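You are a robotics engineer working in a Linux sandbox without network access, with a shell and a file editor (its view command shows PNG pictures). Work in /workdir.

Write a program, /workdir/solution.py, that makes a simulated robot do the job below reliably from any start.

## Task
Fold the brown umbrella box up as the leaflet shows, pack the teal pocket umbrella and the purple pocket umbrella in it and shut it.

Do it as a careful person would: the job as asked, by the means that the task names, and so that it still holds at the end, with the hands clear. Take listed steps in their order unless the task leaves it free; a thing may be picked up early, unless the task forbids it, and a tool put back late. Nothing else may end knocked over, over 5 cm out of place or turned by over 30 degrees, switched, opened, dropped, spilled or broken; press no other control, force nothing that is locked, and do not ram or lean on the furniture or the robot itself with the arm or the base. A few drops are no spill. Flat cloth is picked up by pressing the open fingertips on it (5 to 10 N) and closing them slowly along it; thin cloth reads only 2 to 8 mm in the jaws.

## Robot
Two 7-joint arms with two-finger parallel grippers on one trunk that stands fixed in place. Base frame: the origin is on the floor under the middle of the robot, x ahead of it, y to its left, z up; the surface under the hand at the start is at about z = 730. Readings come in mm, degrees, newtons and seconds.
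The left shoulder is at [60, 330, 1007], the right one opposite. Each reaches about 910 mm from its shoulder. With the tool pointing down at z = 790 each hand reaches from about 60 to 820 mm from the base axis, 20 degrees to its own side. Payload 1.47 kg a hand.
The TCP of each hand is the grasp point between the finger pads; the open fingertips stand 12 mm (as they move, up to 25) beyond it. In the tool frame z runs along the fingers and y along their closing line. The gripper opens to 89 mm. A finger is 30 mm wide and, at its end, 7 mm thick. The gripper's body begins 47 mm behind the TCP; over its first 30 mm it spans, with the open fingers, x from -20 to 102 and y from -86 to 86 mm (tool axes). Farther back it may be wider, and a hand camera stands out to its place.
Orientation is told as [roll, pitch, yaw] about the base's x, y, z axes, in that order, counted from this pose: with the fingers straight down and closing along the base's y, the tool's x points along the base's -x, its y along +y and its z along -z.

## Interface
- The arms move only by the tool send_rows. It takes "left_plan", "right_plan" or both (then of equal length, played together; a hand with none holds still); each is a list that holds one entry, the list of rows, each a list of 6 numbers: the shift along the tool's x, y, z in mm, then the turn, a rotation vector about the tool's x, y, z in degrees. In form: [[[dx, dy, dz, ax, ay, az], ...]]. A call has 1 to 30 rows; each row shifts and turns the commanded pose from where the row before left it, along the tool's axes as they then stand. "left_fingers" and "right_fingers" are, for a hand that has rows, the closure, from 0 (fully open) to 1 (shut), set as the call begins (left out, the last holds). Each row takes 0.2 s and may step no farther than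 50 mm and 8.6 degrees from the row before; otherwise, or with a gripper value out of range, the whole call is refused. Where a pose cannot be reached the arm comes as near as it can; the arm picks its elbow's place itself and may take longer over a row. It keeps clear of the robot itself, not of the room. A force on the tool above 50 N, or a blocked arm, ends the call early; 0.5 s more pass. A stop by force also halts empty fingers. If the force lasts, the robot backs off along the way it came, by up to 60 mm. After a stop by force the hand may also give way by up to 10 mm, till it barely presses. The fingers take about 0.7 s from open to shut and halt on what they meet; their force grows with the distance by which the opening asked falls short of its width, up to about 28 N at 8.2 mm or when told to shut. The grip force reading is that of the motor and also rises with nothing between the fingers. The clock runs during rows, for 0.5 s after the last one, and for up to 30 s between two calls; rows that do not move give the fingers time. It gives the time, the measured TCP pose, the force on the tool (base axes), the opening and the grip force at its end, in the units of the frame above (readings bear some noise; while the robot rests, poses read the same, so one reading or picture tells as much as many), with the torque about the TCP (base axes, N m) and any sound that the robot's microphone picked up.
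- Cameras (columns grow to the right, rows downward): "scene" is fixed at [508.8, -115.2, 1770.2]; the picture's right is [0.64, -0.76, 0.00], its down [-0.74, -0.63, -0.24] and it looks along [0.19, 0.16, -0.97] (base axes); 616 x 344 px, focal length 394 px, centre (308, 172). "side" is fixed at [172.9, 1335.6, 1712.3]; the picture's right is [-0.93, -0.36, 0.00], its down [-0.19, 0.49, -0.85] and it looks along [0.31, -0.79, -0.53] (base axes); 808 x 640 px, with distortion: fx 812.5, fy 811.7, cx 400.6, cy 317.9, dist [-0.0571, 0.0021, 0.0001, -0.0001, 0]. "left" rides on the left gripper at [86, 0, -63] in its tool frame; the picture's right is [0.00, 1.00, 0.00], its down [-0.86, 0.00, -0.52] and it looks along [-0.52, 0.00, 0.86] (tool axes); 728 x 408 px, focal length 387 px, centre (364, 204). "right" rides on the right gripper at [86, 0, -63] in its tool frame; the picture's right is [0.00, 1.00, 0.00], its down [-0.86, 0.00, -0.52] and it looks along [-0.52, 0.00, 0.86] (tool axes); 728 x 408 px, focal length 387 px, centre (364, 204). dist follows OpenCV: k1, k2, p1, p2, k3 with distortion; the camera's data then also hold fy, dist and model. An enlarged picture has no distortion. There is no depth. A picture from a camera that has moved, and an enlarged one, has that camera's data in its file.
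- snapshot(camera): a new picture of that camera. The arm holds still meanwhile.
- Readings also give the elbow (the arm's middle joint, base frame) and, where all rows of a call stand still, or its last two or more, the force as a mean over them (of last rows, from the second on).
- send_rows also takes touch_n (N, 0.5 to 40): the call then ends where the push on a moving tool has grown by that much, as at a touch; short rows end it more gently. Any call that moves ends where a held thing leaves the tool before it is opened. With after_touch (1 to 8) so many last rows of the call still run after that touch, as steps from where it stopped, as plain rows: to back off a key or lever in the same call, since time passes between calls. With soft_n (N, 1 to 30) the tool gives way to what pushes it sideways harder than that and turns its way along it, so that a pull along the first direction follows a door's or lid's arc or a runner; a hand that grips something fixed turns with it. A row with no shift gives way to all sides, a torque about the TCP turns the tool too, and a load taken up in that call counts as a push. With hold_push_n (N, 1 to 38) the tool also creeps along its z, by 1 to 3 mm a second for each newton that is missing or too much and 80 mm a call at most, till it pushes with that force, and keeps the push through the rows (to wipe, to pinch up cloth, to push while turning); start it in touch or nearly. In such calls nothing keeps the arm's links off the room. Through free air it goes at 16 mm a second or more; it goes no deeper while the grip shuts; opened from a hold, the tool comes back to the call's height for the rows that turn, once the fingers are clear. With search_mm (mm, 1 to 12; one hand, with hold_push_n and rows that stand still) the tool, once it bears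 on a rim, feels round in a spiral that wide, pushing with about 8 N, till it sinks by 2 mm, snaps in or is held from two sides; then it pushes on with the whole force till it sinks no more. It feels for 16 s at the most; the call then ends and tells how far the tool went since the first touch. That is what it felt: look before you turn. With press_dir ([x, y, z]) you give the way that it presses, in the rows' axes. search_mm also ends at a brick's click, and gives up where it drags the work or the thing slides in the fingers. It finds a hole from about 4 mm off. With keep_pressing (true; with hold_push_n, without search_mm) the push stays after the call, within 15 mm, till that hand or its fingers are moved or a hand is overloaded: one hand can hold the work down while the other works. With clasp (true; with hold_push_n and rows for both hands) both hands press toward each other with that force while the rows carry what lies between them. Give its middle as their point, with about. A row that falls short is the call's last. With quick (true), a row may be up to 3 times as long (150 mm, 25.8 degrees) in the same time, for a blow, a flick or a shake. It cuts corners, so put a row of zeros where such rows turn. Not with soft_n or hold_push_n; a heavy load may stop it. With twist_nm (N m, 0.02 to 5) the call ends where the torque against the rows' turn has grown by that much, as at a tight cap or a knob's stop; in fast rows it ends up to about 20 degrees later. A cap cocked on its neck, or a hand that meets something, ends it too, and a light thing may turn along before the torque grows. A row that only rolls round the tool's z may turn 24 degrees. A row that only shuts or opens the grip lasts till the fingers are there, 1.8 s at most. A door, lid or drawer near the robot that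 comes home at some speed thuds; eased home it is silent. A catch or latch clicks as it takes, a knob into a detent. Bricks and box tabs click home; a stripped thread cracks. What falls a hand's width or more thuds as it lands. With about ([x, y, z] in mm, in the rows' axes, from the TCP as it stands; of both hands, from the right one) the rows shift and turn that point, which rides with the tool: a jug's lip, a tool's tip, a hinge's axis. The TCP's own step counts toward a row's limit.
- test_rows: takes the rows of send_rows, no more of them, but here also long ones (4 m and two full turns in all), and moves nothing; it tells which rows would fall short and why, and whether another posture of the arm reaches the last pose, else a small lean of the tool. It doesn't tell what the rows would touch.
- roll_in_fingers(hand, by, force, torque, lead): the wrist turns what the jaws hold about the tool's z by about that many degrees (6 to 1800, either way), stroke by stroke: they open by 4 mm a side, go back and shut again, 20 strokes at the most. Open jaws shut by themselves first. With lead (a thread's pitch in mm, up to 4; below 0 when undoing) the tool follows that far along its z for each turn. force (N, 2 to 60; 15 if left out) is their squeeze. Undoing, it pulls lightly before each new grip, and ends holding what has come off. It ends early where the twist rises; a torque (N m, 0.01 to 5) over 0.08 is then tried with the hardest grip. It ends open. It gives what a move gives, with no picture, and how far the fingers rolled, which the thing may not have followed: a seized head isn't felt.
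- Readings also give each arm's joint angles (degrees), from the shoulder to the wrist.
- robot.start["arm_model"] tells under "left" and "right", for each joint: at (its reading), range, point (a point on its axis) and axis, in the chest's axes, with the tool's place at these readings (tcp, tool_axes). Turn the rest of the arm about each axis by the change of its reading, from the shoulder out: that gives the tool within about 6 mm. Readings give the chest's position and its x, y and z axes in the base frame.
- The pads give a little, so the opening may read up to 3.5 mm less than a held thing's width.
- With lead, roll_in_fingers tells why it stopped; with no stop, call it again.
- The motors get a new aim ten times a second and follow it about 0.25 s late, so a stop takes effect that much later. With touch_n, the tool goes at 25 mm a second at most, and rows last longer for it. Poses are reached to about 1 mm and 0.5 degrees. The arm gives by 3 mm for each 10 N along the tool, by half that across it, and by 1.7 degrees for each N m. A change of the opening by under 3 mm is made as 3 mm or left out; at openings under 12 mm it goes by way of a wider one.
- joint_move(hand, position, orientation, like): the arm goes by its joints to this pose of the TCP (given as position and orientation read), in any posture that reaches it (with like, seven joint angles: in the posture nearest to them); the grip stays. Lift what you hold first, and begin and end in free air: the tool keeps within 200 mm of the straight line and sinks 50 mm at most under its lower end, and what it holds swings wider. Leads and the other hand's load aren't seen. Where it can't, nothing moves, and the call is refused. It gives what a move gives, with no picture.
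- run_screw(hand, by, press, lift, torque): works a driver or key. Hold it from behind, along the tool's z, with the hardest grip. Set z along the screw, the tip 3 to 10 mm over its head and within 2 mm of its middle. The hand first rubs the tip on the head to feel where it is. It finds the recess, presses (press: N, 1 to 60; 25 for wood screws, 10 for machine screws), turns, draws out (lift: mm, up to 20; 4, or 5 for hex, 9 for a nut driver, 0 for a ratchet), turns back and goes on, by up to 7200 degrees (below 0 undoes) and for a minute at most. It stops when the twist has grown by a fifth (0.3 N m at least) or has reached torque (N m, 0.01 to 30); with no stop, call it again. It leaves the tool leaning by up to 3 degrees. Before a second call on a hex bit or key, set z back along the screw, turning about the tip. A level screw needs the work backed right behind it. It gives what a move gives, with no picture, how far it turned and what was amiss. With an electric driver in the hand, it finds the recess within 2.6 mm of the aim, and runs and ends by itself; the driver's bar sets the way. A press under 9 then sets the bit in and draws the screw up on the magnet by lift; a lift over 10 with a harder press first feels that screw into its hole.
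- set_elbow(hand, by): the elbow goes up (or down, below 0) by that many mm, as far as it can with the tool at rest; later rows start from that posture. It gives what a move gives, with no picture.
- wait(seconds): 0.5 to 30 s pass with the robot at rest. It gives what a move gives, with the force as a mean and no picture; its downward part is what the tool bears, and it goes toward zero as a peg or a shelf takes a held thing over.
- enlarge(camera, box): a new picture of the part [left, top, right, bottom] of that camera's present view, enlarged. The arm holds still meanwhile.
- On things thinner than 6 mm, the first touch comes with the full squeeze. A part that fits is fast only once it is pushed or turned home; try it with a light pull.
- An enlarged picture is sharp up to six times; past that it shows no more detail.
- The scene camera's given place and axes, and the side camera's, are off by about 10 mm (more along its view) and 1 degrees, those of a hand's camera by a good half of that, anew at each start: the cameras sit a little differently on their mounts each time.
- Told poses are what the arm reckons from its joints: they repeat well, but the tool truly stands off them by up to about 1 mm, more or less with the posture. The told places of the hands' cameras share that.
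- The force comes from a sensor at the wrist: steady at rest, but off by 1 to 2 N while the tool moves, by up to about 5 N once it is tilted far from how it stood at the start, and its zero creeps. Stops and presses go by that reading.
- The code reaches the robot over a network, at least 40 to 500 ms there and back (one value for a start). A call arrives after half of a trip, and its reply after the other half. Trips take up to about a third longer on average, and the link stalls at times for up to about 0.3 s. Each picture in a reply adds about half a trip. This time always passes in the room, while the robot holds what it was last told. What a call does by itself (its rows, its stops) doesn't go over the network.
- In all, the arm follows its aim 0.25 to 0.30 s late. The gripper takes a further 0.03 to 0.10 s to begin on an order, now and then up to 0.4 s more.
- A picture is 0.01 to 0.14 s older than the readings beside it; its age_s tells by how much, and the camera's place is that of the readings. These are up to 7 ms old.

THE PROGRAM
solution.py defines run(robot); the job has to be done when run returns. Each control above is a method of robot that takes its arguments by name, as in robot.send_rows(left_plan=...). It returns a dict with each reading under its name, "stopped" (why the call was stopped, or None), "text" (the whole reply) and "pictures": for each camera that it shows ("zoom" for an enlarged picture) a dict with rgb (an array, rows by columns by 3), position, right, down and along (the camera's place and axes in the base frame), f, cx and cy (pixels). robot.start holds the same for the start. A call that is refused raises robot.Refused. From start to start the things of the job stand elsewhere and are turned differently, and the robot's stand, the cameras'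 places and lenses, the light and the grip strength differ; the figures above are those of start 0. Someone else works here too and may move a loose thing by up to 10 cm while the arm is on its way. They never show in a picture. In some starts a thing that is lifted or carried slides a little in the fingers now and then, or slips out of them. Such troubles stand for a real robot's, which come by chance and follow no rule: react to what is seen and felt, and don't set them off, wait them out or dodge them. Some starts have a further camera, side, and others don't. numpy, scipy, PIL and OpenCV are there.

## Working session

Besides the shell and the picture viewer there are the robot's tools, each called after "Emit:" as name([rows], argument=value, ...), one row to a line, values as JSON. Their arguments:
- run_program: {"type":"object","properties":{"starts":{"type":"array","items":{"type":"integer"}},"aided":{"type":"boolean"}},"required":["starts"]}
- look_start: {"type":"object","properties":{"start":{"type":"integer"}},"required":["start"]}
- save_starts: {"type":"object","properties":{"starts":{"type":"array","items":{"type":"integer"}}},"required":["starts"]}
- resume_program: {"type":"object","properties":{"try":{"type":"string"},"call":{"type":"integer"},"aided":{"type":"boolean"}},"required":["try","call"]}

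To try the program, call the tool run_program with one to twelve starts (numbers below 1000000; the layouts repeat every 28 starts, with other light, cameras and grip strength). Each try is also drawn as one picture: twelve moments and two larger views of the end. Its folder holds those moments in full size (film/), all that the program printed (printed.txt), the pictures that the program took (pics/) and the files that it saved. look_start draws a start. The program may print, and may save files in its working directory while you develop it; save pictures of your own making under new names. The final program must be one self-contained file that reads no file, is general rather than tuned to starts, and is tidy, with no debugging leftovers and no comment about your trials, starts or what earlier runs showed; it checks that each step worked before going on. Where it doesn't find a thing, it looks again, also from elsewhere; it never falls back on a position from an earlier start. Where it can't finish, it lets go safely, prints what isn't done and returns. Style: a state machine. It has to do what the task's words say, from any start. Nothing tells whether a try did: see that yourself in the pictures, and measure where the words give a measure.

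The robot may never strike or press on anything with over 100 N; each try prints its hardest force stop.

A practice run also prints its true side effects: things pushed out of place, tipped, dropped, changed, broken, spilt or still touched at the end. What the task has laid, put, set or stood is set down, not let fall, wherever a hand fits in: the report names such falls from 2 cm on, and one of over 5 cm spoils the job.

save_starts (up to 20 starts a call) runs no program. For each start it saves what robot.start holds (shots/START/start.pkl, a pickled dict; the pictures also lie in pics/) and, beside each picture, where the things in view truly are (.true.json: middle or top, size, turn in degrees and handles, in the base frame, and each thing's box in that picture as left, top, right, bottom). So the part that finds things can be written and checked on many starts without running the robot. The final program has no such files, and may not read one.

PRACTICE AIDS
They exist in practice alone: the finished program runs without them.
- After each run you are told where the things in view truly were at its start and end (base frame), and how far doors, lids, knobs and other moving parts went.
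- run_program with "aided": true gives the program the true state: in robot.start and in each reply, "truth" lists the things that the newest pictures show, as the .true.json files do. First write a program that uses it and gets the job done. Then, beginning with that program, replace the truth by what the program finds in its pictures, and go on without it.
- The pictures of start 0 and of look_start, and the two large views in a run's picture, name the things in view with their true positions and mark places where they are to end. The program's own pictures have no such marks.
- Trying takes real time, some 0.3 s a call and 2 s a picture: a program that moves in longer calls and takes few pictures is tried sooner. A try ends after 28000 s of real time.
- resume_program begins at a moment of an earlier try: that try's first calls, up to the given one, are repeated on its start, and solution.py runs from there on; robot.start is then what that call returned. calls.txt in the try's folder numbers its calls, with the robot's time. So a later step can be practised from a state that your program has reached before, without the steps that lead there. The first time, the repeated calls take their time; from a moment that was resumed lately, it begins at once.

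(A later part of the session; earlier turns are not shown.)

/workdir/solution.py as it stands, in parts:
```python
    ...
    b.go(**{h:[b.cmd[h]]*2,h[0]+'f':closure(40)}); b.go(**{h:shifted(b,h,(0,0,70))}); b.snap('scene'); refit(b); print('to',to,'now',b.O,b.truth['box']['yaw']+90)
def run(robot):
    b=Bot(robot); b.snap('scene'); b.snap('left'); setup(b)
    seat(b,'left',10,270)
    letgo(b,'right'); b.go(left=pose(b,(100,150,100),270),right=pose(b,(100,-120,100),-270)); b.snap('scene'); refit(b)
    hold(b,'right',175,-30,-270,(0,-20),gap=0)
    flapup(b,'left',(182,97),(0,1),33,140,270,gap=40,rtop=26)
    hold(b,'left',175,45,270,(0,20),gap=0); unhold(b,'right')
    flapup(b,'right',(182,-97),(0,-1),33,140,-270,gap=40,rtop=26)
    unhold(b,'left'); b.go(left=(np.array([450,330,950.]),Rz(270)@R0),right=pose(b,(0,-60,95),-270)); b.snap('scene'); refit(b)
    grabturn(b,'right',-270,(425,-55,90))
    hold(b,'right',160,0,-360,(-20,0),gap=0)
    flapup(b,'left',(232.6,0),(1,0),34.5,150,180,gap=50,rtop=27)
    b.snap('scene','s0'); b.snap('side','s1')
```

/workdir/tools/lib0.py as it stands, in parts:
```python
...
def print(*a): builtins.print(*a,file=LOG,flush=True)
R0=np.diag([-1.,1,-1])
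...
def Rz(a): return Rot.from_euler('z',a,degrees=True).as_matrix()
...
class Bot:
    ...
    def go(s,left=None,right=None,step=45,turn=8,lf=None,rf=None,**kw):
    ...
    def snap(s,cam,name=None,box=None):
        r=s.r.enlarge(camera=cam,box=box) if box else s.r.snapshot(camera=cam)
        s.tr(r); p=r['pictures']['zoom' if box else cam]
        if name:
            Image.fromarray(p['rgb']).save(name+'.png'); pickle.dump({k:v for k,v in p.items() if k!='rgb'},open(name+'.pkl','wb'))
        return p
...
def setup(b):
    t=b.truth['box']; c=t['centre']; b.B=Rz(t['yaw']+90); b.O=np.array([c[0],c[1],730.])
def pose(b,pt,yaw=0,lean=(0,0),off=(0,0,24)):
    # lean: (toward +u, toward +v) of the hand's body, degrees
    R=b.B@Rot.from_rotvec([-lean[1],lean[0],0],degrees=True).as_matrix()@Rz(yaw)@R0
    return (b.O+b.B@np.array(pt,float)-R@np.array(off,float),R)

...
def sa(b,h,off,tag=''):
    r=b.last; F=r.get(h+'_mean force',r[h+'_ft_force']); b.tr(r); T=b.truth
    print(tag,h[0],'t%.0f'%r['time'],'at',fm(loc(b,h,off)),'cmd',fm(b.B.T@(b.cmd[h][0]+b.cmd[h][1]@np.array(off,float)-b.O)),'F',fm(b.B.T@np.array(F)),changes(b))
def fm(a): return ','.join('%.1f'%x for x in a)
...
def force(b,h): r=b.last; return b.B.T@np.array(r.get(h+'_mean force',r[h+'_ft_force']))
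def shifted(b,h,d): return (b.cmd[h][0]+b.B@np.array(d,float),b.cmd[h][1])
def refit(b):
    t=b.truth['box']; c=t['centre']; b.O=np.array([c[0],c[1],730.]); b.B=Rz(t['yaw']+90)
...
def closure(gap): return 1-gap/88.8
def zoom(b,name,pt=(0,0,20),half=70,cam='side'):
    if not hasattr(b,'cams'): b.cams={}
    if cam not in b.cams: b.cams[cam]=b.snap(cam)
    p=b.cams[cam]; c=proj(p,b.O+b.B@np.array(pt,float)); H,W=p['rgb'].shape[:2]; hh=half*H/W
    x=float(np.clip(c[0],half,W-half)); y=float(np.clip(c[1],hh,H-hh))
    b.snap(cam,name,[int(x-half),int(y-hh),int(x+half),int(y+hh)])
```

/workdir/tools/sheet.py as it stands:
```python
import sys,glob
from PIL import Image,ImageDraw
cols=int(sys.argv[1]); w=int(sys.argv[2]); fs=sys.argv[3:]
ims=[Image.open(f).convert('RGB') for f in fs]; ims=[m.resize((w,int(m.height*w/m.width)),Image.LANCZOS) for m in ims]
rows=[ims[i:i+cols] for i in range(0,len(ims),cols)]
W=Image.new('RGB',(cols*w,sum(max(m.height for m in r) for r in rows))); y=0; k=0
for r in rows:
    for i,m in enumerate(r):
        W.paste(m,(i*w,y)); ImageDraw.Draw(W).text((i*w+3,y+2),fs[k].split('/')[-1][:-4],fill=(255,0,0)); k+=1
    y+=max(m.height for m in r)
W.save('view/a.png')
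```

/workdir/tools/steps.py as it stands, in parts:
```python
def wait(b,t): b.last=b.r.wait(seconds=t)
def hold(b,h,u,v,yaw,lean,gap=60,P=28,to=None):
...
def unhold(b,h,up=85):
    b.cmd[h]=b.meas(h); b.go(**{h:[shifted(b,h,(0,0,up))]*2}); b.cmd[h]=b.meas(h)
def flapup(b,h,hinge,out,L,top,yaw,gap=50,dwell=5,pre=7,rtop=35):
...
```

```bash
cd /workdir; cat runs/025_start6/log.txt; python3 tools/sheet.py 2 800 runs/025_start6/s?.png
```

```text
NOTE ['heard: click, click']
seat l t241 at -60.3,10.2,46.6 cmd -62.0,10.0,46.6 F 0.0,0.0,0.7 fw=89 iw=91 lbe=91 lfe=90 ls=89 rbe=91 rs=89 wt=88 box=1,0,1/1/0
 30.5, 35.6]
right_elbow: [190.0, -232.0, 1256.8]
left joints allow a turn about the tool's z of: [310.0, -40.0]
chest position: [-0.3, 0.1, 1007.1]
chest axes: [[1.0, 0.0, 0.0004], [0.0, 1.0, 0.0], [-0.0004, 0.0, 1.0]]
heard: click, click
stopped in row 5 (left hand): the force on the tool changed by as much as was asked; the commanded pose now lies on the row's line, as far along as the tool got
seated l t242 at -61.7,9.8,85.0 cmd -62.0,10.0,85.0 F 0.1,0.2,-0.3 
hold r t252 at 176.8,-29.2,8.3 cmd 175.0,-30.0,8.8 F -4.0,-2.1,11.1 box=1,1,2/1/0
hold r t254 at 176.9,-29.1,8.2 cmd 169.0,-33.2,8.8 F -2.5,-0.4,26.4 
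table l t258 at 181.8,136.9,0.7 cmd 182.0,136.0,0.8 F 0.3,0.1,0.3 box=0,0,2/1/0
edge l t259 at 182.8,130.9,0.3 cmd 182.0,123.0,0.1 F -0.6,7.2,2.5 
AB l t262 at 182.4,131.0,4.0 cmd 182.0,122.0,5.3 F 1.0,8.2,-0.8 llw=9
up l t264 at 182.6,98.0,23.6 cmd 182.0,94.3,24.0 F 0.1,3.4,1.8 llw=88 box=1,0,2/1/0
at139 l t266 at 182.8,80.1,18.0 cmd 182.0,76.6,17.5 F -0.9,3.6,2.9 llw=136
at140 l t268 at 182.5,79.7,17.3 cmd 182.0,76.2,16.9 F 0.2,3.1,3.1 llw=138
at141 l t270 at 182.5,79.6,17.2 cmd 182.0,76.2,16.9 F 0.3,2.9,2.9 
at141 l t272 at 182.5,79.5,17.2 cmd 182.0,76.2,16.9 F 0.4,2.8,2.8 llw=139
free l t274 at 181.6,119.9,74.5 cmd 182.0,119.0,75.0 F 0.1,0.1,-0.1 llw=80
hold l t279 at 176.3,45.9,7.7 cmd 175.0,45.0,8.4 F -5.4,2.0,12.4 
hold l t281 at 176.1,45.7,7.4 cmd 167.7,47.7,8.4 F -2.2,-1.4,27.0 
table r t285 at 181.4,-136.3,1.2 cmd 182.0,-136.0,1.3 F 0.1,0.1,-0.1 box=0,0,2/1/0
edge r t286 at 182.8,-134.1,0.7 cmd 182.0,-123.0,0.6 F -2.7,-12.3,4.1 
AB r t288 at 184.0,-132.7,4.3 cmd 182.0,-122.0,5.8 F -0.2,-10.1,1.0 rlw=11 box=1,0,2/1/0
up r t291 at 182.9,-98.2,24.5 cmd 182.0,-94.3,24.0 F 0.6,-4.3,2.1 rlw=90 box=0,1,2/1/0
at140 r t293 at 183.4,-80.2,17.2 cmd 182.0,-76.6,17.5 F -1.0,-4.1,1.9 rlw=141
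at140 r t295 at 183.4,-80.1,17.1 cmd 182.0,-76.6,17.5 F -0.9,-3.9,1.6 rlw=142
at140 r t297 at 183.4,-79.9,17.1 cmd 182.0,-76.6,17.5 F -0.8,-3.7,1.5 
at140 r t299 at 183.4,-79.9,17.1 cmd 182.0,-76.6,17.5 F -0.7,-3.6,1.4 
free r t301 at 182.1,-119.9,74.8 cmd 182.0,-119.0,75.0 F 0.0,0.4,0.0 rlw=83
gap 9.8
carried r t312 at -1.2,-183.8,15.4 cmd -1.2,-183.0,15.0 F -0.4,0.4,0.0 iw=92 box=1,-120,2/90/0
to (425, -55, 90) now [426. -56. 730.] 90.0
hold r t322 at 160.6,-1.4,8.0 cmd 160.0,-0.0,8.8 F -3.0,3.7,12.6 box=1,-1,1/90/0
hold r t323 at 160.6,-1.5,8.0 cmd 156.0,4.9,8.8 F -1.5,3.0,26.9 
table l t328 at 273.8,-0.2,0.4 cmd 273.1,0.0,0.4 F -0.3,0.2,-0.5 box=0,0,1/90/0
edge l t329 at 268.0,-0.6,0.4 cmd 260.1,0.0,-0.2 F 15.1,0.9,4.1 box=0,0,2/90/0
AB l t331 at 267.0,0.6,4.3 cmd 259.1,0.0,5.9 F 14.6,-1.0,-0.8 lf=12 box=-1,-1,2/90/0
up l t334 at 232.9,0.2,25.0 cmd 229.9,-0.0,25.0 F 4.0,0.3,1.5 lf=90
at151 l t336 at 211.2,-0.2,14.9 cmd 208.9,-0.0,14.2 F 5.3,2.0,3.7 lf=150
at151 l t338 at 211.2,-0.2,14.9 cmd 208.9,-0.0,14.2 F 5.2,1.9,3.5 
at151 l t340 at 211.1,-0.2,14.8 cmd 208.9,-0.0,14.2 F 5.1,1.8,3.4 
at151 l t342 at 211.1,-0.2,14.8 cmd 208.9,-0.0,14.2 F 5.0,1.7,3.4 
free l t344 at 254.9,0.5,75.2 cmd 254.6,-0.0,75.0 F 0.0,0.0,0.0 lf=88
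```

View /workdir/view/a.png

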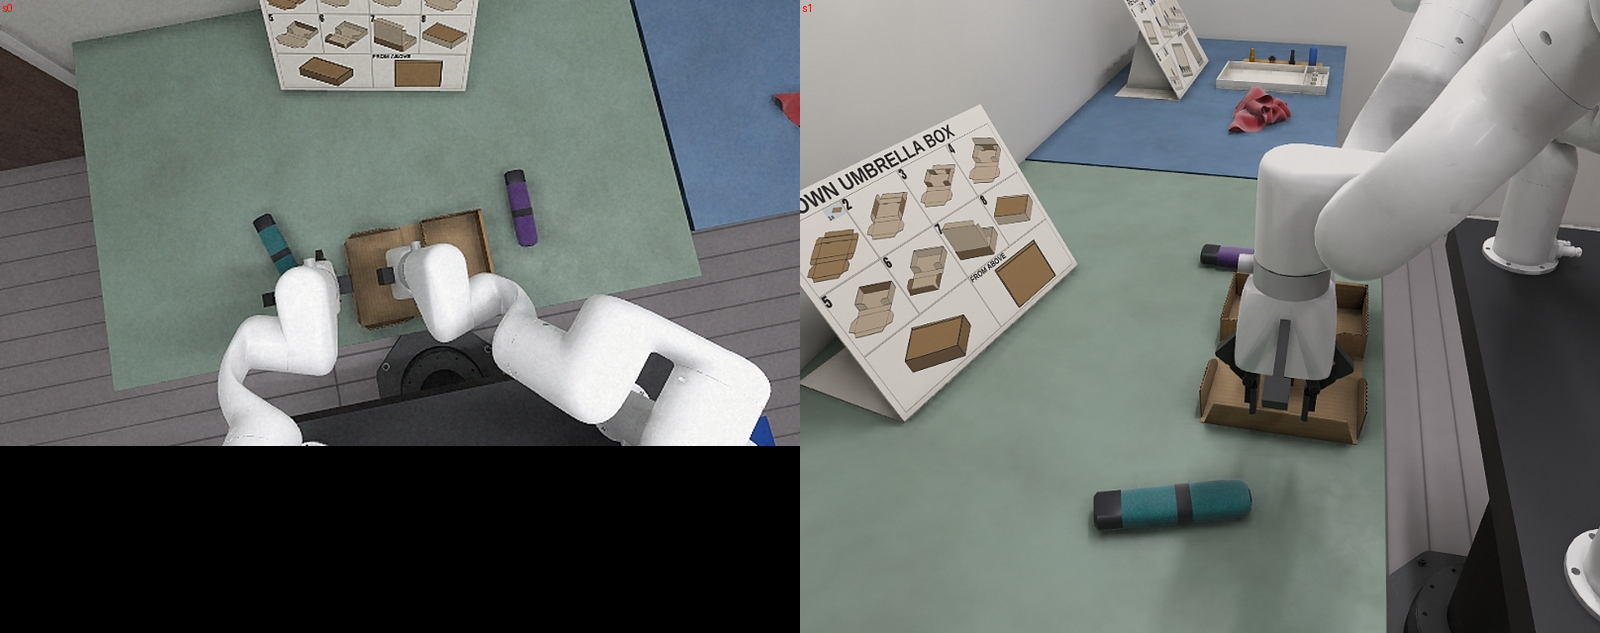

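```bash
cd /workdir
python3 - <<'E'
s=open('exp.py').read()
open('tools/steps.py','a').write(s[:s.index('def run(')])
E
tail -4 runs/025_start6/calls.txt
cat > exp.py <<'E'
def liftlid(b,h):
    o=(0,0,24)
    def P(beta,lean,z=6):
        a=np.radians(beta); return pose(b,(66.6+166*np.cos(a)-(z-1.3)*np.sin(a),0,1.3+166*np.sin(a)+(z-1.3)*np.cos(a)),90,(-lean,0),off=o)
    b.go(**{h:[P(0,0,75),P(0,0,7)],h[0]+'f':closure(30)})
    r=b.go(**{h:[P(0,0,7)]*3,h[0]+'f':1.0}); sa(b,h,o,'gap %.1f'%r[h+'_finger_gap'])
    b.go(**{h:[P(x,x*.75,7) for x in (5,10,15,20)]},step=12); sa(b,h,o,'20')
    b.go(**{h:[P(x,x*.75,7) for x in (25,30,35,40,45)]},step=15); wait(b,3); sa(b,h,o,'45')
    b.go(**{h:[P(x,x*.75,7) for x in (40,35,30,25)]},step=20); sa(b,h,o,'25')
    b.go(**{h:[b.cmd[h]]*2,h[0]+'f':closure(30)}); b.go(**{h:P(25,19,60)}); sa(b,h,o,'free')
def pushlid(b,h):
    o=(15,0,24); o=(-15,0,24)
    P=lambda u,z:pose(b,(u,0,z),180,off=o)
    def A(phi,pre): a=np.radians(phi); return P(66.6+167.3*np.cos(a)+1.3*np.sin(a)-pre,167.3*np.sin(a)-20)
    b.go(**{h:[P(250,140),P(245,50)],h[0]+'f':1.0})
    b.go(**{h:[A(p,1) for p in (25,30,35,40,45)]},step=15); sa(b,h,o,'45')
    b.go(**{h:[A(p,1) for p in (50,55,60,70,80,90)]},step=20); sa(b,h,o,'90')
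    b.go(**{h:[P(35,145)]*2},step=15); wait(b,4); sa(b,h,o,'over')
    b.go(**{h:[P(70,147),P(120,150),P(170,160)]},step=25); sa(b,h,o,'free')
def pack(b,h,name,u,yaw0):
    t=b.truth[name]; c=np.array(t['centre']); a=(t['yaw']+90+90)%180-90
    G=lambda z:(np.array([c[0],c[1],730+z+23.3]),Rz(yaw0+a)@R0); o=(0,0,23.3)
    b.go(**{h:[G(190),G(110)],h[0]+'f':closure(70)}); b.snap(h,name[:4]+'0')
    b.go(**{h:G(7)}); r=b.go(**{h:[G(7)]*4,h[0]+'f':1.0}); sa(b,h,o,'gap %.1f'%r[h+'_finger_gap']); g=r[h+'_finger_gap']
    b.go(**{h:[G(60),G(200),G(200),G(200)]}); sa(b,h,o,'lifted'); b.snap(h,name[:4]+'1')
    P=lambda z,du=0:pose(b,(u+du,0,z),yaw0-90,off=o)
    b.go(**{h:[P(200,3),P(55,3),P(33,3),P(30),P(16)]},step=30); sa(b,h,o,'in')
    b.go(**{h:P(0)},touch_n=4,step=4); sa(b,h,o,'down'); b.snap(h,name[:4]+'2')
    b.go(**{h:[b.cmd[h]]*3,h[0]+'f':closure(g+6)}); sa(b,h,o,'open')
    if u>0: b.go(**{h:shifted(b,h,(12,0,0))},step=5); sa(b,h,o,'pushed'); b.go(**{h:shifted(b,h,(-2,0,0))})
    b.go(**{h:shifted(b,h,(0,0,45))},step=15); b.go(**{h:shifted(b,h,(0,0,140))}); b.snap(h,name[:4]+'3'); sa(b,h,o,'out')
    print(name,fm(b.B.T@(np.array(b.truth[name]['centre'])-b.O)),b.truth[name]['yaw'],b.truth[name]['tilt'])
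def run(robot):
    b=Bot(robot); b.snap('scene'); b.snap('left'); setup(b)
    unhold(b,'right'); b.go(right=pose(b,(-20,0,100),-360,(-25,0)),left=pose(b,(240,0,90),90))
    hold(b,'right',-20,0,-360,(-25,0),gap=0)
    liftlid(b,'left'); pushlid(b,'left')
    unhold(b,'right'); b.go(right=pose(b,(-160,0,200),-270)); b.snap('scene'); refit(b)
    pack(b,'left','teal pocket umbrella',27,180); b.go(left=pose(b,(260,0,200),90)); refit(b)
    pack(b,'right','purple pocket umbrella',-21,-180)
    b.snap('scene','s0'); b.snap('side','s1')
E
cat tools/lib0.py tools/steps.py exp.py > solution.py
```

```text
189 341.7 s send_rows
190 344.2 s send_rows
191 344.3 s snapshot
192 344.6 s snapshot
```

Emit:
resume_program(try="025_start6", call=190, aided=true)

```text
start 6: the program ran to its end; ended at 435 s after 56 calls; force stops 0; side effects: none; picture: runs/026_start6/film.png
truly, at the start (base frame, mm): brown umbrella box middle [475.0, 56.0, 731.0], turned -90.0 degrees; teal pocket umbrella middle [526.0, 321.0, 744.0], turned -71.0 degrees; brown umbrella box inside top [476.0, 56.0, 733.0], turned -90.0 degrees; purple pocket umbrella middle [518.0, -217.0, 744.0], turned -91.0 degrees; brown umbrella box right side middle [474.0, -67.0, 731.0], turned to 0.0 degrees (shut 90.0, open 0.0); brown umbrella box right front ear middle [384.0, -66.0, 731.0], turned to -0.0 degrees (shut 90.0, open 0.0); brown umbrella box left front ear middle [385.0, 180.0, 731.0], turned to -0.0 degrees (shut 90.0, open 0.0); brown umbrella box right back ear middle [561.0, -67.0, 731.0], turned to 0.0 degrees (shut 90.0, open 0.0); brown umbrella box left side middle [475.0, 180.0, 731.0], turned to 0.0 degrees (shut 90.0, open 0.0); brown umbrella box front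 wall middle [386.0, 57.0, 731.0], turned to -0.0 degrees (shut 90.0, open 0.0); brown umbrella box left back ear middle [563.0, 179.0, 731.0], turned to 0.0 degrees (shut 90.0, open 0.0); brown umbrella box wall top middle [361.0, 57.0, 731.0], turned to -0.0 degrees (shut 90.0, open 0.0); brown umbrella box inner wall middle [337.0, 57.0, 731.0], turned to 0.0 degrees (shut 90.0, open 0.0); brown umbrella box right lid wing middle [648.0, -58.0, 731.0], turned to 0.0 degrees (shut 90.0, open 0.0); brown umbrella box back wall middle [563.0, 56.0, 731.0], turned to -0.0 degrees (shut 90.0, open 0.0); brown umbrella box left lid wing middle [649.0, 168.0, 731.0], turned to 0.0 degrees (shut 90.0, open 0.0)
truly, at the end (base frame, mm): brown umbrella box middle [428.0, -57.0, 731.0], turned 0.0 degrees; teal pocket umbrella middle [428.0, -20.0, 747.0], turned -90.0 degrees; brown umbrella box inside top [428.0, -55.0, 733.0], turned 0.0 degrees; purple pocket umbrella middle [428.0, -77.0, 747.0], turned -91.0 degrees; brown umbrella box lid flap middle [429.0, 169.0, 784.0], turned to 87.7 degrees (shut 90.0, open 0.0); brown umbrella box wall top middle [428.0, -121.0, 775.0], turned to 87.4 degrees (shut 90.0, open 0.0); brown umbrella box inner wall middle [428.0, -117.0, 754.0], turned to 91.6 degrees (shut 90.0, open 0.0); brown umbrella box front wall middle [427.0, -124.0, 753.0], turned to 89.3 degrees (shut 90.0, open 0.0); brown umbrella box lid middle [429.0, 112.0, 754.0], turned to -0.3 degrees (shut 90.0, open 0.0); brown umbrella box right front ear middle [502.0, -121.0, 753.0], turned to 89.5 degrees (shut 90.0, open 0.0); brown umbrella box left front ear middle [353.0, -120.0, 753.0], turned to 89.5 degrees (shut 90.0, open 0.0); brown umbrella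 box left lid wing middle [329.0, 112.0, 770.0], turned to 80.2 degrees (shut 90.0, open 0.0); brown umbrella box right lid wing middle [528.0, 111.0, 770.0], turned to 82.5 degrees (shut 90.0, open 0.0); brown umbrella box right side middle [530.0, -58.0, 753.0], turned to 89.2 degrees (shut 90.0, open 0.0); brown umbrella box left side middle [326.0, -57.0, 753.0], turned to 88.9 degrees (shut 90.0, open 0.0); brown umbrella box right back ear middle [506.0, 5.0, 753.0], turned to 91.1 degrees (shut 90.0, open 0.0)
truly, parts that move: brown umbrella box right side turns from 90 (shut) to 0 (open) degrees: 0 at the start, 0 to 89.3 on the way, 89.2 at the end; brown umbrella box right front ear turns from 90 (shut) to 0 (open) degrees: -0 at the start, -0 to 89.5 on the way, 89.5 at the end; brown umbrella box left front ear turns from 90 (shut) to 0 (open) degrees: -0 at the start, -0 to 89.5 on the way, 89.5 at the end; brown umbrella box right back ear turns from 90 (shut) to 0 (open) degrees: 0 at the start, 0 to 91.3 on the way, 91.1 at the end; brown umbrella box left side turns from 90 (shut) to 0 (open) degrees: 0 at the start, 0 to 89.2 on the way, 88.9 at the end; brown umbrella box front wall turns from 90 (shut) to 0 (open) degrees: -0 at the start, -0 to 89.5 on the way, 89.3 at the end; brown umbrella box left back ear turns from 90 (shut) to 0 (open) degrees: 0 at the start, 0 to 90.8 on the way, 90.6 at the end; brown umbrella box wall top turns from 90 (shut) to 0 (open) degrees: -0 at the start, -0 to 88.4 on the way, 87.4 at the end
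```

```bash
cd /workdir; cat runs/026_start6/log.txt; python3 tools/sheet.py 4 450 runs/026_start6/{teal,purp}?.png runs/026_start6/s?.png
```

```text
hold r t353 at -19.3,0.2,9.6 cmd -20.0,-0.0,10.0 F -2.3,5.1,13.8 fw=89 iw=92 lbe=91 llw=80 ls=89 lf=88 rbe=91 rlw=83 rs=89 wt=88 box=-1,0,1/90/0
hold r t355 at -19.3,0.0,9.4 cmd -22.8,6.2,10.0 F 0.1,0.7,27.2 
gap 2.7 l t358 at 232.9,-0.2,5.7 cmd 232.6,-0.0,7.0 F -0.5,-0.7,-0.1 lf=90 rlw=82 box=0,0,1/90/0
20 l t361 at 221.7,-0.3,61.8 cmd 220.6,-0.0,63.4 F 2.4,1.2,-0.2 bw=13 lid=10 lf=83
45 l t366 at 180.7,-0.3,122.0 cmd 179.9,-0.0,122.7 F 4.2,-0.8,2.5 bw=34 lid=15 lf=75
25 l t367 at 215.5,-0.6,75.7 cmd 214.6,-0.0,76.6 F 4.0,-0.9,1.5 bw=21 lid=5 lf=83
free l t370 at 192.3,-0.4,122.3 cmd 192.2,-0.0,124.7 F 0.2,-0.6,0.1 bw=13 lid=0
45 l t376 at 184.5,0.0,96.8 cmd 184.8,-0.0,98.3 F 0.4,-0.1,0.0 lf=88
90 l t378 at 66.6,-0.6,145.6 cmd 66.9,0.0,147.3 F -0.3,0.2,0.2 
over l t384 at 35.2,0.0,142.8 cmd 35.0,0.0,145.0 F 0.2,-0.1,-0.1 
free l t387 at 170.8,-0.6,158.4 cmd 170.0,-0.0,160.0 F 0.0,-0.2,0.0 
gap 45.6 l t399 at 377.7,-98.1,6.0 cmd 378.0,-99.0,7.0 F 0.3,-0.2,0.2 
lifted l t401 at 377.7,-98.5,199.2 cmd 378.0,-99.0,200.0 F 0.0,0.3,-1.5 
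in l t407 at 26.7,-0.3,15.0 cmd 27.0,0.0,16.0 F 0.0,-0.1,-2.2 
down l t408 at 26.5,-0.7,9.2 cmd 27.0,0.0,9.2 F 0.1,-0.8,0.1 wt=87 box=-1,0,1/90/0
open l t410 at 26.6,-0.5,9.1 cmd 27.0,0.0,9.2 F 0.2,-0.5,-0.1 
pushed l t411 at 38.5,-0.1,9.4 cmd 39.0,0.0,9.2 F -0.4,0.1,0.1 box=4,0,1/90/0
out l t415 at 37.0,-0.2,194.5 cmd 37.0,0.0,194.2 F 0.4,-0.1,-0.3 
teal pocket umbrella 35.0,-1.0,17.0 -90.0 0
gap 45.6 r t422 at -165.2,-91.6,8.0 cmd -164.0,-91.0,7.0 F 0.3,0.2,0.6 rfe=90 box=0,0,1/90/0
lifted r t424 at -164.5,-91.4,200.6 cmd -164.0,-91.0,200.0 F 0.1,0.6,-1.1 
in r t428 at -21.3,-2.4,21.3 cmd -21.0,-0.0,16.0 F -2.2,3.1,9.3 box=0,-1,1/90/0
down r t429 at -21.6,-2.1,21.6 cmd -21.0,-0.0,21.6 F 0.1,0.5,0.3 
open r t431 at -22.3,-1.0,21.7 cmd -21.0,-0.0,21.6 F 1.0,0.6,1.3 box=-3,-1,1/90/0
out r t434 at -22.1,-0.2,206.0 cmd -21.0,-0.0,206.6 F 0.1,0.3,-0.3 bw=12 box=-4,-1,1/90/0
purple pocket umbrella -24.0,-1.0,17.0 -91.0 0
```

View /workdir/view/a.png

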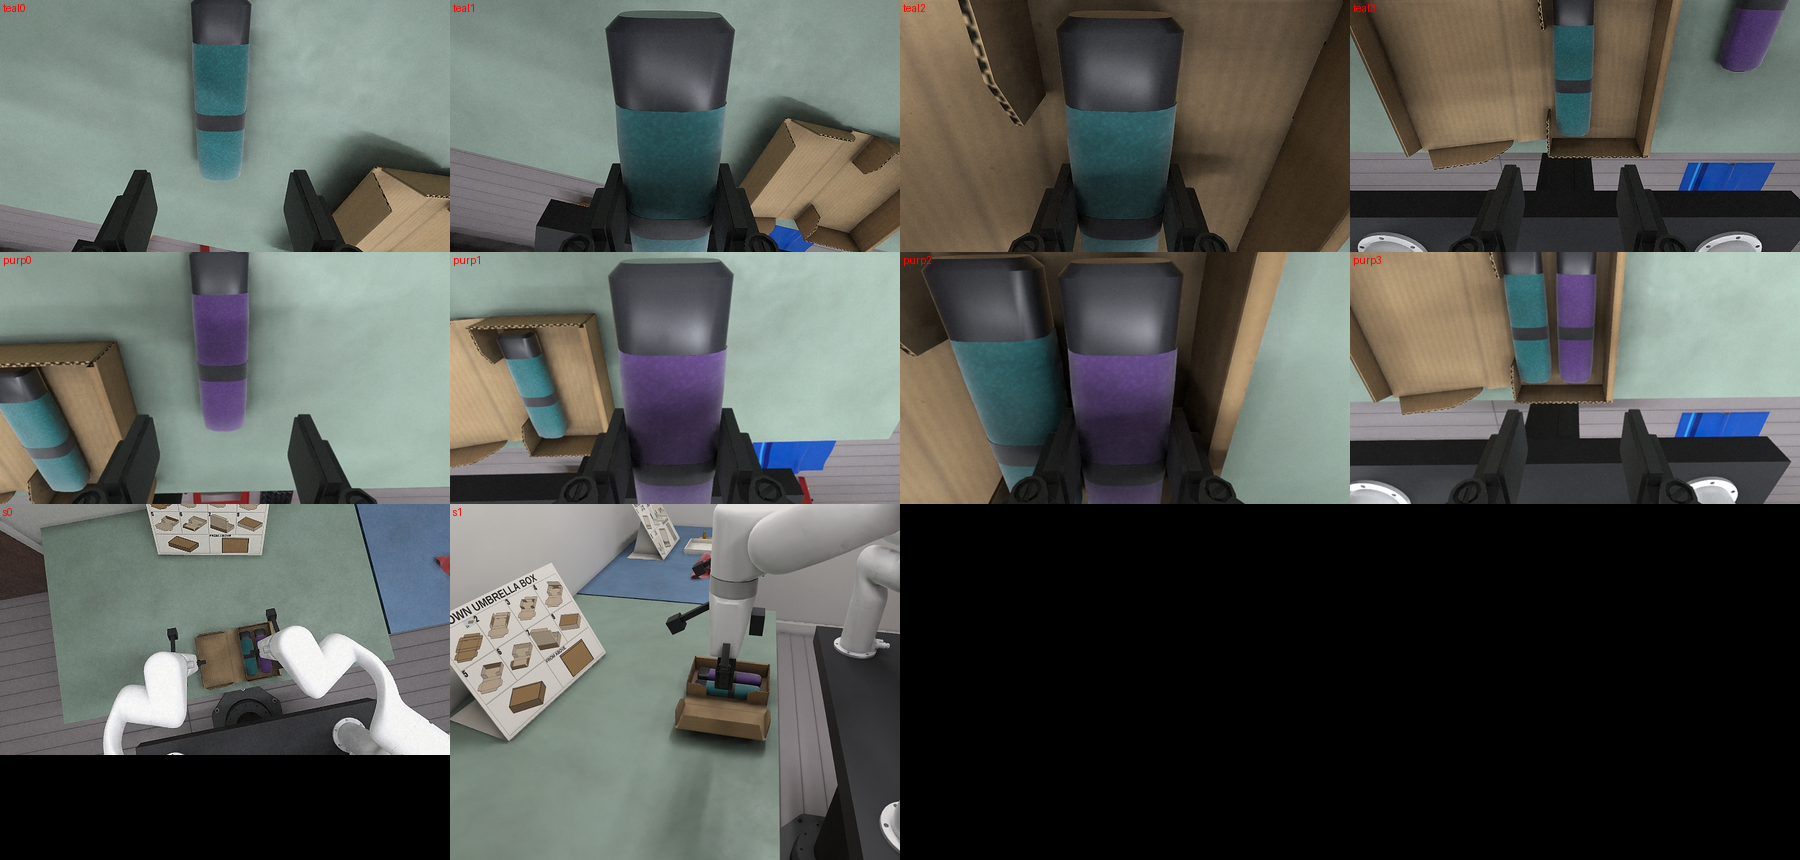

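```bash
cd /workdir; python3 - <<'E'
s=open('exp.py').read()
s=s.replace("P(x,x*.75,7) for x in (5,10,15,20)","P(x,x,7) for x in (5,10,15,20)").replace("P(x,x*.75,7) for x in (25,30,35,40,45)","P(x,x,7) for x in (25,30,35,40)")
s=s.replace("P(x,x*.75,7) for x in (40,35,30,25)","P(x,x,7) for x in (35,30,25,20)").replace("P(25,19,60)","P(20,20,60)")
s=s.replace("[P(250,140),P(245,50)]","[P(250,130),P(243,15)]").replace("(25,30,35,40,45)]},step=15); sa(b,h,o,'45')\n    b.go(**{h:[A(p,1)","(12,16,20,25,30,35,40,45)]},step=15); sa(b,h,o,'45')\n    b.go(**{h:[A(p,1)")
a=s.index('def pack('); s=s[:a]+'''def pack(b,h,name,us,yaw0):
    t=b.truth[name]; c=np.array(t['centre']); a=(t['yaw']+90+90)%180-90
    G=lambda z:(np.array([c[0],c[1],730+z+23.3]),Rz(yaw0+a)@R0); o=(0,0,23.3)
    b.go(**{h:[G(200),G(110),G(10)],h[0]+'f':closure(70)})
    r=b.go(**{h:[G(10)]*4,h[0]+'f':1.0}); sa(b,h,o,'gap %.1f'%r[h+'_finger_gap']); g=r[h+'_finger_gap']
    b.go(**{h:[G(60),G(200)]})
    P=lambda u,z:pose(b,(u,0,z),yaw0-90,off=o)
    b.go(**{h:[P(us[0],200),P(us[0],60),P(us[0],us[2]),P(us[1],us[2]),P(us[1],us[2])]},step=30); sa(b,h,o,'in')
    b.go(**{h:P(us[1],0)},touch_n=4,step=4); sa(b,h,o,'down')
    b.go(**{h:[b.cmd[h]]*3,h[0]+'f':closure(g+5)}); sa(b,h,o,'open')
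    b.go(**{h:shifted(b,h,(0,0,45))},step=15); b.go(**{h:shifted(b,h,(0,0,140))}); b.snap(h,name[:4]+'3'); sa(b,h,o,'out'); refit(b)
    print(name,fm(b.B.T@(np.array(b.truth[name]['centre'])-b.O)),b.truth[name]['yaw'],b.truth[name]['tilt'])
def run(robot):
    b=Bot(robot); b.snap('scene'); b.snap('left'); setup(b)
    unhold(b,'right'); b.go(right=pose(b,(-20,0,100),-360,(-25,0)),left=pose(b,(240,0,90),90))
    hold(b,'right',-20,0,-360,(-25,0),gap=0)
    liftlid(b,'left'); pushlid(b,'left')
    unhold(b,'right'); b.go(right=pose(b,(-160,0,200),-270),left=pose(b,(200,0,200),90)); b.snap('scene'); refit(b)
    pack(b,'left','teal pocket umbrella',(28,41,18),180); b.go(left=pose(b,(260,0,200),90)); refit(b)
    pack(b,'right','purple pocket umbrella',(-16,-23,30),-180)
    b.go(right=pose(b,(-160,0,200),-270))
    b.snap('scene','s0'); b.snap('side','s1')
'''
open('exp.py','w').write(s)
E
cat tools/lib0.py tools/steps.py exp.py > solution.py
```

```text
(no output)
```

Emit:
resume_program(try="025_start6", call=190, aided=true)

```text
start 6: the program ran to its end; ended at 429 s after 47 calls; force stops 0; side effects: none; picture: runs/027_start6/film.png
truly, at the start (base frame, mm): brown umbrella box middle [475.0, 56.0, 731.0], turned -90.0 degrees; teal pocket umbrella middle [526.0, 321.0, 744.0], turned -71.0 degrees; brown umbrella box inside top [476.0, 56.0, 733.0], turned -90.0 degrees; purple pocket umbrella middle [518.0, -217.0, 744.0], turned -91.0 degrees; brown umbrella box right side middle [474.0, -67.0, 731.0], turned to 0.0 degrees (shut 90.0, open 0.0); brown umbrella box right front ear middle [384.0, -66.0, 731.0], turned to -0.0 degrees (shut 90.0, open 0.0); brown umbrella box left front ear middle [385.0, 180.0, 731.0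], turned to -0.0 degrees (shut 90.0, open 0.0); brown umbrella box right back ear middle [561.0, -67.0, 731.0], turned to 0.0 degrees (shut 90.0, open 0.0); brown umbrella box left side middle [475.0, 180.0, 731.0], turned to 0.0 degrees (shut 90.0, open 0.0); brown umbrella box front wall middle [386.0, 57.0, 731.0], turned to -0.0 degrees (shut 90.0, open 0.0); brown umbrella box left back ear middle [563.0, 179.0, 731.0], turned to 0.0 degrees (shut 90.0, open 0.0); brown umbrella box wall top middle [361.0, 57.0, 731.0], turned to -0.0 degrees (shut 90.0, open 0.0); brown umbrella box inner wall middle [337.0, 57.0, 731.0], turned to 0.0 degrees (shut 90.0, open 0.0); brown umbrella box right lid wing middle [648.0, -58.0, 731.0], turned to 0.0 degrees (shut 90.0, open 0.0); brown umbrella box back wall middle [563.0, 56.0, 731.0], turned to -0.0 degrees (shut 90.0, open 0.0); brown umbrella box left lid wing middle [649.0, 168.0, 731.0], turned to 0.0 degrees (shut 90.0, open 0.0)
truly, at the end (base frame, mm): brown umbrella box middle [427.0, -61.0, 731.0], turned 0.0 degrees; teal pocket umbrella middle [427.0, -24.0, 747.0], turned -90.0 degrees; brown umbrella box inside top [427.0, -59.0, 733.0], turned 0.0 degrees; purple pocket umbrella middle [427.0, -82.0, 747.0], turned -90.0 degrees; brown umbrella box lid flap middle [427.0, 116.0, 858.0], turned to 87.7 degrees (shut 90.0, open 0.0); brown umbrella box lid middle [427.0, 83.0, 802.0], turned to 4.7 degrees (shut 90.0, open 0.0); brown umbrella box wall top middle [428.0, -124.0, 775.0], turned to 87.4 degrees (shut 90.0, open 0.0); brown umbrella box right lid wing middle [527.0, 74.0, 815.0], turned to 82.5 degrees (shut 90.0, open 0.0); brown umbrella box left lid wing middle [328.0, 74.0, 815.0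], turned to 80.2 degrees (shut 90.0, open 0.0); brown umbrella box front wall middle [428.0, -128.0, 753.0], turned to 89.3 degrees (shut 90.0, open 0.0); brown umbrella box inner wall middle [428.0, -120.0, 754.0], turned to 91.6 degrees (shut 90.0, open 0.0); brown umbrella box right front ear middle [502.0, -124.0, 753.0], turned to 89.5 degrees (shut 90.0, open 0.0); brown umbrella box left front ear middle [353.0, -124.0, 753.0], turned to 89.5 degrees (shut 90.0, open 0.0); brown umbrella box back wall middle [427.0, 23.0, 745.0], turned to 39.6 degrees (shut 90.0, open 0.0); brown umbrella box right side middle [529.0, -61.0, 753.0], turned to 89.1 degrees (shut 90.0, open 0.0); brown umbrella box left side middle [326.0, -61.0, 753.0], turned to 88.9 degrees (shut 90.0, open 0.0)
truly, parts that move: brown umbrella box right side turns from 90 (shut) to 0 (open) degrees: 0 at the start, 0 to 89.2 on the way, 89.1 at the end; brown umbrella box right front ear turns from 90 (shut) to 0 (open) degrees: -0 at the start, -0 to 89.5 on the way, 89.5 at the end; brown umbrella box left front ear turns from 90 (shut) to 0 (open) degrees: -0 at the start, -0 to 89.5 on the way, 89.5 at the end; brown umbrella box right back ear turns from 90 (shut) to 0 (open) degrees: 0 at the start, 0 to 91.2 on the way, 84.6 at the end; brown umbrella box left side turns from 90 (shut) to 0 (open) degrees: 0 at the start, 0 to 89 on the way, 88.9 at the end; brown umbrella box front wall turns from 90 (shut) to 0 (open) degrees: -0 at the start, -0 to 89.3 on the way, 89.3 at the end; brown umbrella box left back ear turns from 90 (shut) to 0 (open) degrees: 0 at the start, 0 to 90.7 on the way, 84.4 at the end; brown umbrella box wall top turns from 90 (shut) to 0 (open) degrees: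 -0 at the start, -0 to 87.5 on the way, 87.4 at the end
```

```bash
cd /workdir; cat runs/027_start6/log.txt; tail -4 runs/027_start6/calls.txt; python3 tools/sheet.py 4 450 runs/027_start6/{teal,purp}?.png runs/027_start6/s?.png
```

```text
hold r t353 at -20.0,-0.7,9.4 cmd -20.0,-0.0,9.9 F -2.3,4.9,13.9 iw=92 lbe=91 llw=80 ls=89 lf=88 rbe=91 rfe=90 rlw=83 rs=89 wt=88 box=0,-1,1/90/0
hold r t355 at -19.7,-0.6,9.4 cmd -22.7,5.9,9.9 F -1.4,2.3,27.0 
gap 2.7 l t358 at 232.6,-0.2,6.4 cmd 232.6,-0.0,7.0 F -0.6,-0.6,0.0 lf=90 rlw=82 box=0,0,1/90/0
20 l t360 at 220.6,0.0,62.4 cmd 220.6,-0.0,63.4 F -0.6,-0.5,-1.9 bw=13 lid=9 lf=88
45 l t365 at 190.4,0.6,111.7 cmd 190.1,-0.0,112.4 F 0.1,-2.8,-1.2 bw=32 lid=12 lf=87
25 l t366 at 220.6,-0.2,63.6 cmd 220.6,-0.0,63.4 F -0.4,1.1,-0.3 bw=18 lid=4 lf=89
free l t369 at 202.8,0.5,112.2 cmd 202.5,-0.0,113.2 F 0.2,0.1,-0.4 bw=11 lid=0 lf=88
45 l t375 at 186.6,-0.2,98.0 cmd 184.8,-0.0,98.3 F 3.2,-0.8,0.5 bw=35 lid=12
90 l t377 at 67.4,-0.1,146.8 cmd 66.9,0.0,147.3 F 1.1,-0.3,-0.2 bw=83 lid=10
over l t383 at 35.7,0.1,144.3 cmd 35.0,0.0,145.0 F 1.4,-0.3,0.1 bw=91 lid=17
free l t386 at 171.4,0.2,159.3 cmd 170.0,-0.0,160.0 F 0.2,-0.3,0.0 bw=45 lid=5
gap 45.6 l t395 at 377.5,-97.5,8.6 cmd 377.0,-98.0,10.0 F 0.0,0.1,0.1 
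in l t402 at 41.0,0.3,16.6 cmd 41.0,0.0,18.0 F -0.1,-0.3,-1.7 bw=44 lbe=85 rbe=86
down l t404 at 40.7,-0.0,11.7 cmd 41.0,0.0,11.7 F 0.3,-0.9,-0.1 wt=87
open l t405 at 40.7,0.3,11.6 cmd 41.0,0.0,11.7 F 0.5,-0.2,-0.1 
out l t408 at 41.6,0.9,195.9 cmd 41.0,0.0,196.7 F 0.2,-0.3,-0.7 fw=89
teal pocket umbrella 41.0,0.0,17.0 -90.0 0
gap 45.6 r t415 at -161.4,-89.4,10.0 cmd -161.0,-90.0,10.0 F 0.1,0.1,0.5 
in r t420 at -23.6,0.6,29.8 cmd -23.0,-0.0,30.0 F 0.7,0.2,-1.8 box=-1,0,1/90/0
down r t422 at -23.8,0.7,13.0 cmd -23.0,-0.0,13.0 F 0.1,0.1,-1.9 box=-2,0,1/90/0
open r t424 at -23.7,0.5,13.0 cmd -23.0,-0.0,13.0 F 0.4,0.4,-0.9 bw=40 lbe=84 rbe=85 box=-4,0,1/90/0
out r t426 at -22.5,0.6,198.0 cmd -23.0,-0.0,198.0 F -0.0,0.2,0.3 box=-5,1,1/90/0
purple pocket umbrella -21.0,-0.0,17.0 -90.0 0
234 426.4 s snapshot
235 428.1 s send_rows
236 428.2 s snapshot
237 428.6 s snapshot
```

View /workdir/view/a.png

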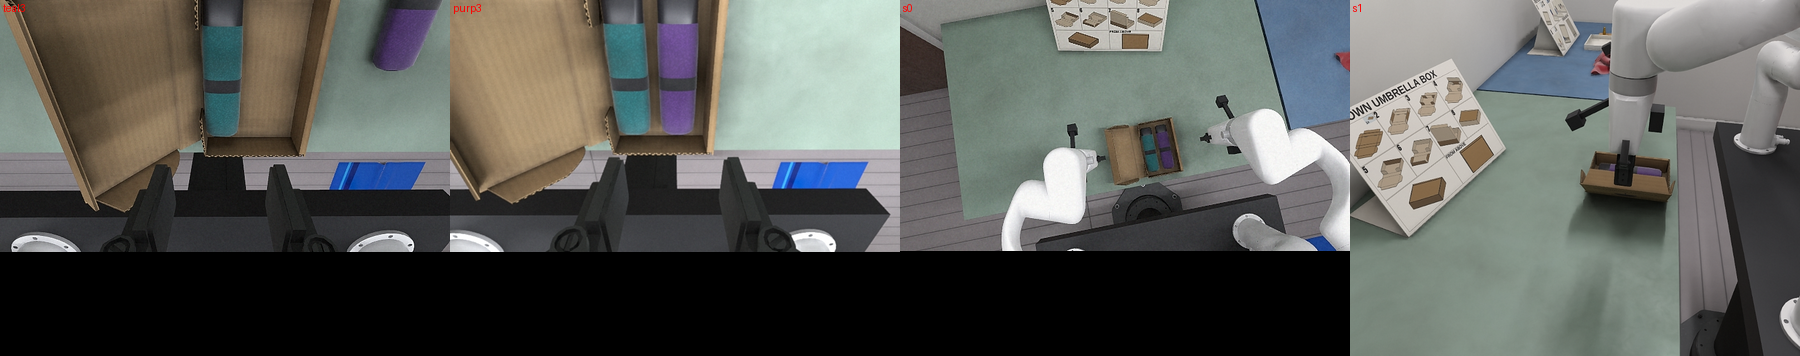

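```bash
cd /workdir; python3 - <<'E'
s=open('exp.py').read()
open('tools/steps.py','a').write(s[:s.index('def run(')])
E
cat > exp.py <<'E'
def shut(b,h):
    o=(-15,0,24)
    P=lambda u,z:pose(b,(u,0,z),180,off=o)
    def A(phi,pre): a=np.radians(phi); return P(66.6+167.3*np.cos(a)+1.3*np.sin(a)-pre,167.3*np.sin(a)-20)
    b.go(**{h:[P(230,160),P(215,80)],h[0]+'f':1.0})
    b.go(**{h:[A(p,1) for p in (40,45,50,55,60,70,80,90)]},step=20); sa(b,h,o,'90')
    def L(lam,back=0,rho=103):
        a=np.radians(lam); return P(66.6+back-rho*np.sin(a)+1.3*np.cos(a),44.4+rho*np.cos(a)+1.3*np.sin(a))
    for i,(lam,back) in enumerate([(20,0),(40,2),(55,4),(65,6),(72,6),(77,6),(82,4),(86,2),(90,0),(92,0)]):
        b.go(**{h:[L(lam,back)]*2},step=15); sa(b,h,o,'L%d'%lam)
        if lam in (72,82,92): zoom(b,'z%d'%i,(0,0,50),110)
        if np.linalg.norm(force(b,h))>20: break
    wait(b,5); sa(b,h,o,'held')
    b.go(**{h:shifted(b,h,(0,0,10))},step=3); sa(b,h,o,'up10')
    b.go(**{h:shifted(b,h,(0,0,120))}); sa(b,h,o,'free'); wait(b,10); sa(b,h,o,'free'); zoom(b,'z20',(0,0,50),110)
def run(robot):
    b=Bot(robot); b.snap('scene'); b.snap('left'); setup(b)
    b.go(left=pose(b,(260,0,200),180))
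    shut(b,'left')
E
cat tools/lib0.py tools/steps.py exp.py > solution.py
```

```text
(no output)
```

Emit:
resume_program(try="027_start6", call=235, aided=true)

```text
start 6: the program ran to its end; ended at 465 s after 21 calls; force stops 0; side effects: none; picture: runs/028_start6/film.png
truly, at the start (base frame, mm): brown umbrella box middle [475.0, 56.0, 731.0], turned -90.0 degrees; teal pocket umbrella middle [526.0, 321.0, 744.0], turned -71.0 degrees; brown umbrella box inside top [476.0, 56.0, 733.0], turned -90.0 degrees; purple pocket umbrella middle [518.0, -217.0, 744.0], turned -91.0 degrees; brown umbrella box right side middle [474.0, -67.0, 731.0], turned to 0.0 degrees (shut 90.0, open 0.0); brown umbrella box right front ear middle [384.0, -66.0, 731.0], turned to -0.0 degrees (shut 90.0, open 0.0); brown umbrella box left front ear middle [385.0, 180.0, 731.0], turned to -0.0 degrees (shut 90.0, open 0.0); brown umbrella box right back ear middle [561.0, -67.0, 731.0], turned to 0.0 degrees (shut 90.0, open 0.0); brown umbrella box left side middle [475.0, 180.0, 731.0], turned to 0.0 degrees (shut 90.0, open 0.0); brown umbrella box front wall middle [386.0, 57.0, 731.0], turned to -0.0 degrees (shut 90.0, open 0.0); brown umbrella box left back ear middle [563.0, 179.0, 731.0], turned to 0.0 degrees (shut 90.0, open 0.0); brown umbrella box wall top middle [361.0, 57.0, 731.0], turned to -0.0 degrees (shut 90.0, open 0.0); brown umbrella box inner wall middle [337.0, 57.0, 731.0], turned to 0.0 degrees (shut 90.0, open 0.0); brown umbrella box right lid wing middle [648.0, -58.0, 731.0], turned to 0.0 degrees (shut 90.0, open 0.0); brown umbrella box back wall middle [563.0, 56.0, 731.0], turned to -0.0 degrees (shut 90.0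, open 0.0); brown umbrella box left lid wing middle [649.0, 168.0, 731.0], turned to 0.0 degrees (shut 90.0, open 0.0)
truly, at the end (base frame, mm): brown umbrella box middle [433.0, -75.0, 731.0], turned 0.0 degrees; teal pocket umbrella middle [432.0, -37.0, 747.0], turned -90.0 degrees; brown umbrella box inside top [433.0, -73.0, 733.0], turned 0.0 degrees; purple pocket umbrella middle [431.0, -96.0, 747.0], turned -90.0 degrees; brown umbrella box lid flap middle [433.0, -11.0, 891.0], turned to 70.9 degrees (shut 90.0, open 0.0); brown umbrella box lid middle [433.0, 13.0, 826.0], turned to 45.6 degrees (shut 90.0, open 0.0); brown umbrella box left lid wing middle [333.0, -3.0, 827.0], turned to 80.5 degrees (shut 90.0, open 0.0); brown umbrella box right lid wing middle [532.0, -4.0, 827.0], turned to 82.9 degrees (shut 90.0, open 0.0); brown umbrella box wall top middle [433.0, -139.0, 775.0], turned to 87.4 degrees (shut 90.0, open 0.0); brown umbrella box inner wall middle [433.0, -135.0, 754.0], turned to 91.7 degrees (shut 90.0, open 0.0); brown umbrella box front wall middle [433.0, -142.0, 753.0], turned to 89.3 degrees (shut 90.0, open 0.0); brown umbrella box back wall middle [433.0, 5.0, 748.0], turned to 50.3 degrees (shut 90.0, open 0.0); brown umbrella box left side middle [331.0, -75.0, 753.0], turned to 88.9 degrees (shut 90.0, open 0.0); brown umbrella box left back ear middle [356.0, -11.0, 753.0], turned to 88.8 degrees (shut 90.0, open 0.0); brown umbrella box right back ear middle [511.0, -12.0, 753.0], turned to 89.3 degrees (shut 90.0, open 0.0); brown umbrella box right side middle [535.0, -75.0, 753.0], turned to 89.1 degrees (shut 90.0, open 0.0)
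truly, parts that move: brown umbrella box right side turns from 90 (shut) to 0 (open) degrees: 0 at the start, 0 to 89.2 on the way, 89.1 at the end; brown umbrella box right front ear turns from 90 (shut) to 0 (open) degrees: -0 at the start, -0 to 89.5 on the way, 89.5 at the end; brown umbrella box left front ear turns from 90 (shut) to 0 (open) degrees: -0 at the start, -0 to -0 on the way, -0 at the end; brown umbrella box right back ear turns from 90 (shut) to 0 (open) degrees: 0 at the start, 0 to 91.2 on the way, 89.3 at the end; brown umbrella box left side turns from 90 (shut) to 0 (open) degrees: 0 at the start, 0 to 89 on the way, 88.9 at the end; brown umbrella box front wall turns from 90 (shut) to 0 (open) degrees: -0 at the start, -0 to 89.3 on the way, 89.3 at the end; brown umbrella box left back ear turns from 90 (shut) to 0 (open) degrees: 0 at the start, 0 to 90.7 on the way, 88.8 at the end; brown umbrella box wall top turns from 90 (shut) to 0 (open) degrees: -0 at the start, -0 to 87.5 on the way, 87.4 at the end
```

```bash
cd /workdir; cat runs/028_start6/log.txt; python3 tools/sheet.py 4 450 runs/028_start6/z{4,6,9,20}.png
```

```text
90 l t435 at 66.8,0.1,147.8 cmd 66.9,0.0,147.3 F 0.6,0.4,-0.2 bw=84 iw=92 lbe=89 llw=80 ls=89 lid=10 lf=88 rbe=89 rfe=90 rlw=82 rs=89 wt=87 box=0,0,1/90/0
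L20 l t436 at 32.7,-0.1,142.1 cmd 32.6,0.0,141.6 F 1.2,-0.2,0.8 bw=91 lbe=90 lid=16 rbe=90 box=-7,0,1/90/0
L40 l t438 at 4.1,0.3,124.6 cmd 3.4,0.0,124.1 F 1.9,-0.3,0.7 lid=35
L55 l t439 at -12.7,-0.1,105.5 cmd -13.0,-0.0,104.5 F 0.9,-0.7,1.6 llw=86 lid=50 rlw=86
L65 l t440 at -19.7,-0.4,89.9 cmd -20.2,-0.0,89.1 F 0.6,-0.3,1.4 lid=60 rlw=87
L72 l t441 at -24.9,-0.1,78.9 cmd -25.0,-0.0,77.5 F -0.2,-0.4,0.9 llw=87 lid=68
L77 l t443 at -27.1,0.3,72.0 cmd -27.5,-0.0,68.8 F 3.4,1.2,6.7 lid=73 wt=88
L82 l t444 at -32.1,-2.6,71.5 cmd -31.2,-0.0,60.0 F 6.4,2.8,18.1 lf=87 box=-12,-3,1/90/0
L86 l t446 at -35.3,-4.3,71.3 cmd -34.1,-0.0,52.9 F 9.7,4.5,27.7 fw=89 lf=85 box=-15,-5,1/90/0
held l t451 at -34.2,-1.1,55.3 cmd -34.1,-0.0,52.9 F 6.0,2.5,19.2 lid=83 lf=49 wt=87
up10 l t453 at -32.9,0.1,63.2 cmd -34.1,-0.0,62.9 F 0.5,-0.3,0.3 bw=90 lid=78 lf=68
free l t454 at -33.9,0.4,183.0 cmd -34.1,-0.0,182.9 F -0.1,-0.1,-0.6 bw=50 lbe=89 llw=80 lid=46 lf=71 rbe=89 rlw=83
free l t465 at -33.9,0.0,183.1 cmd -34.1,-0.0,182.9 F 0.0,0.0,-0.3 Traceback (most recent call last):
  File "/workdir/tools/sheet.py", line 4, in <module>
    ims=[Image.open(f).convert('RGB') for f in fs]; ims=[m.resize((w,int(m.height*w/m.width)),Image.LANCZOS) for m in ims]
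         ~~~~~~~~~~^^^
    fp = builtins.open(filename, "rb")
FileNotFoundError: [Errno 2] No such file or directory: 'runs/028_start6/z9.png'
```

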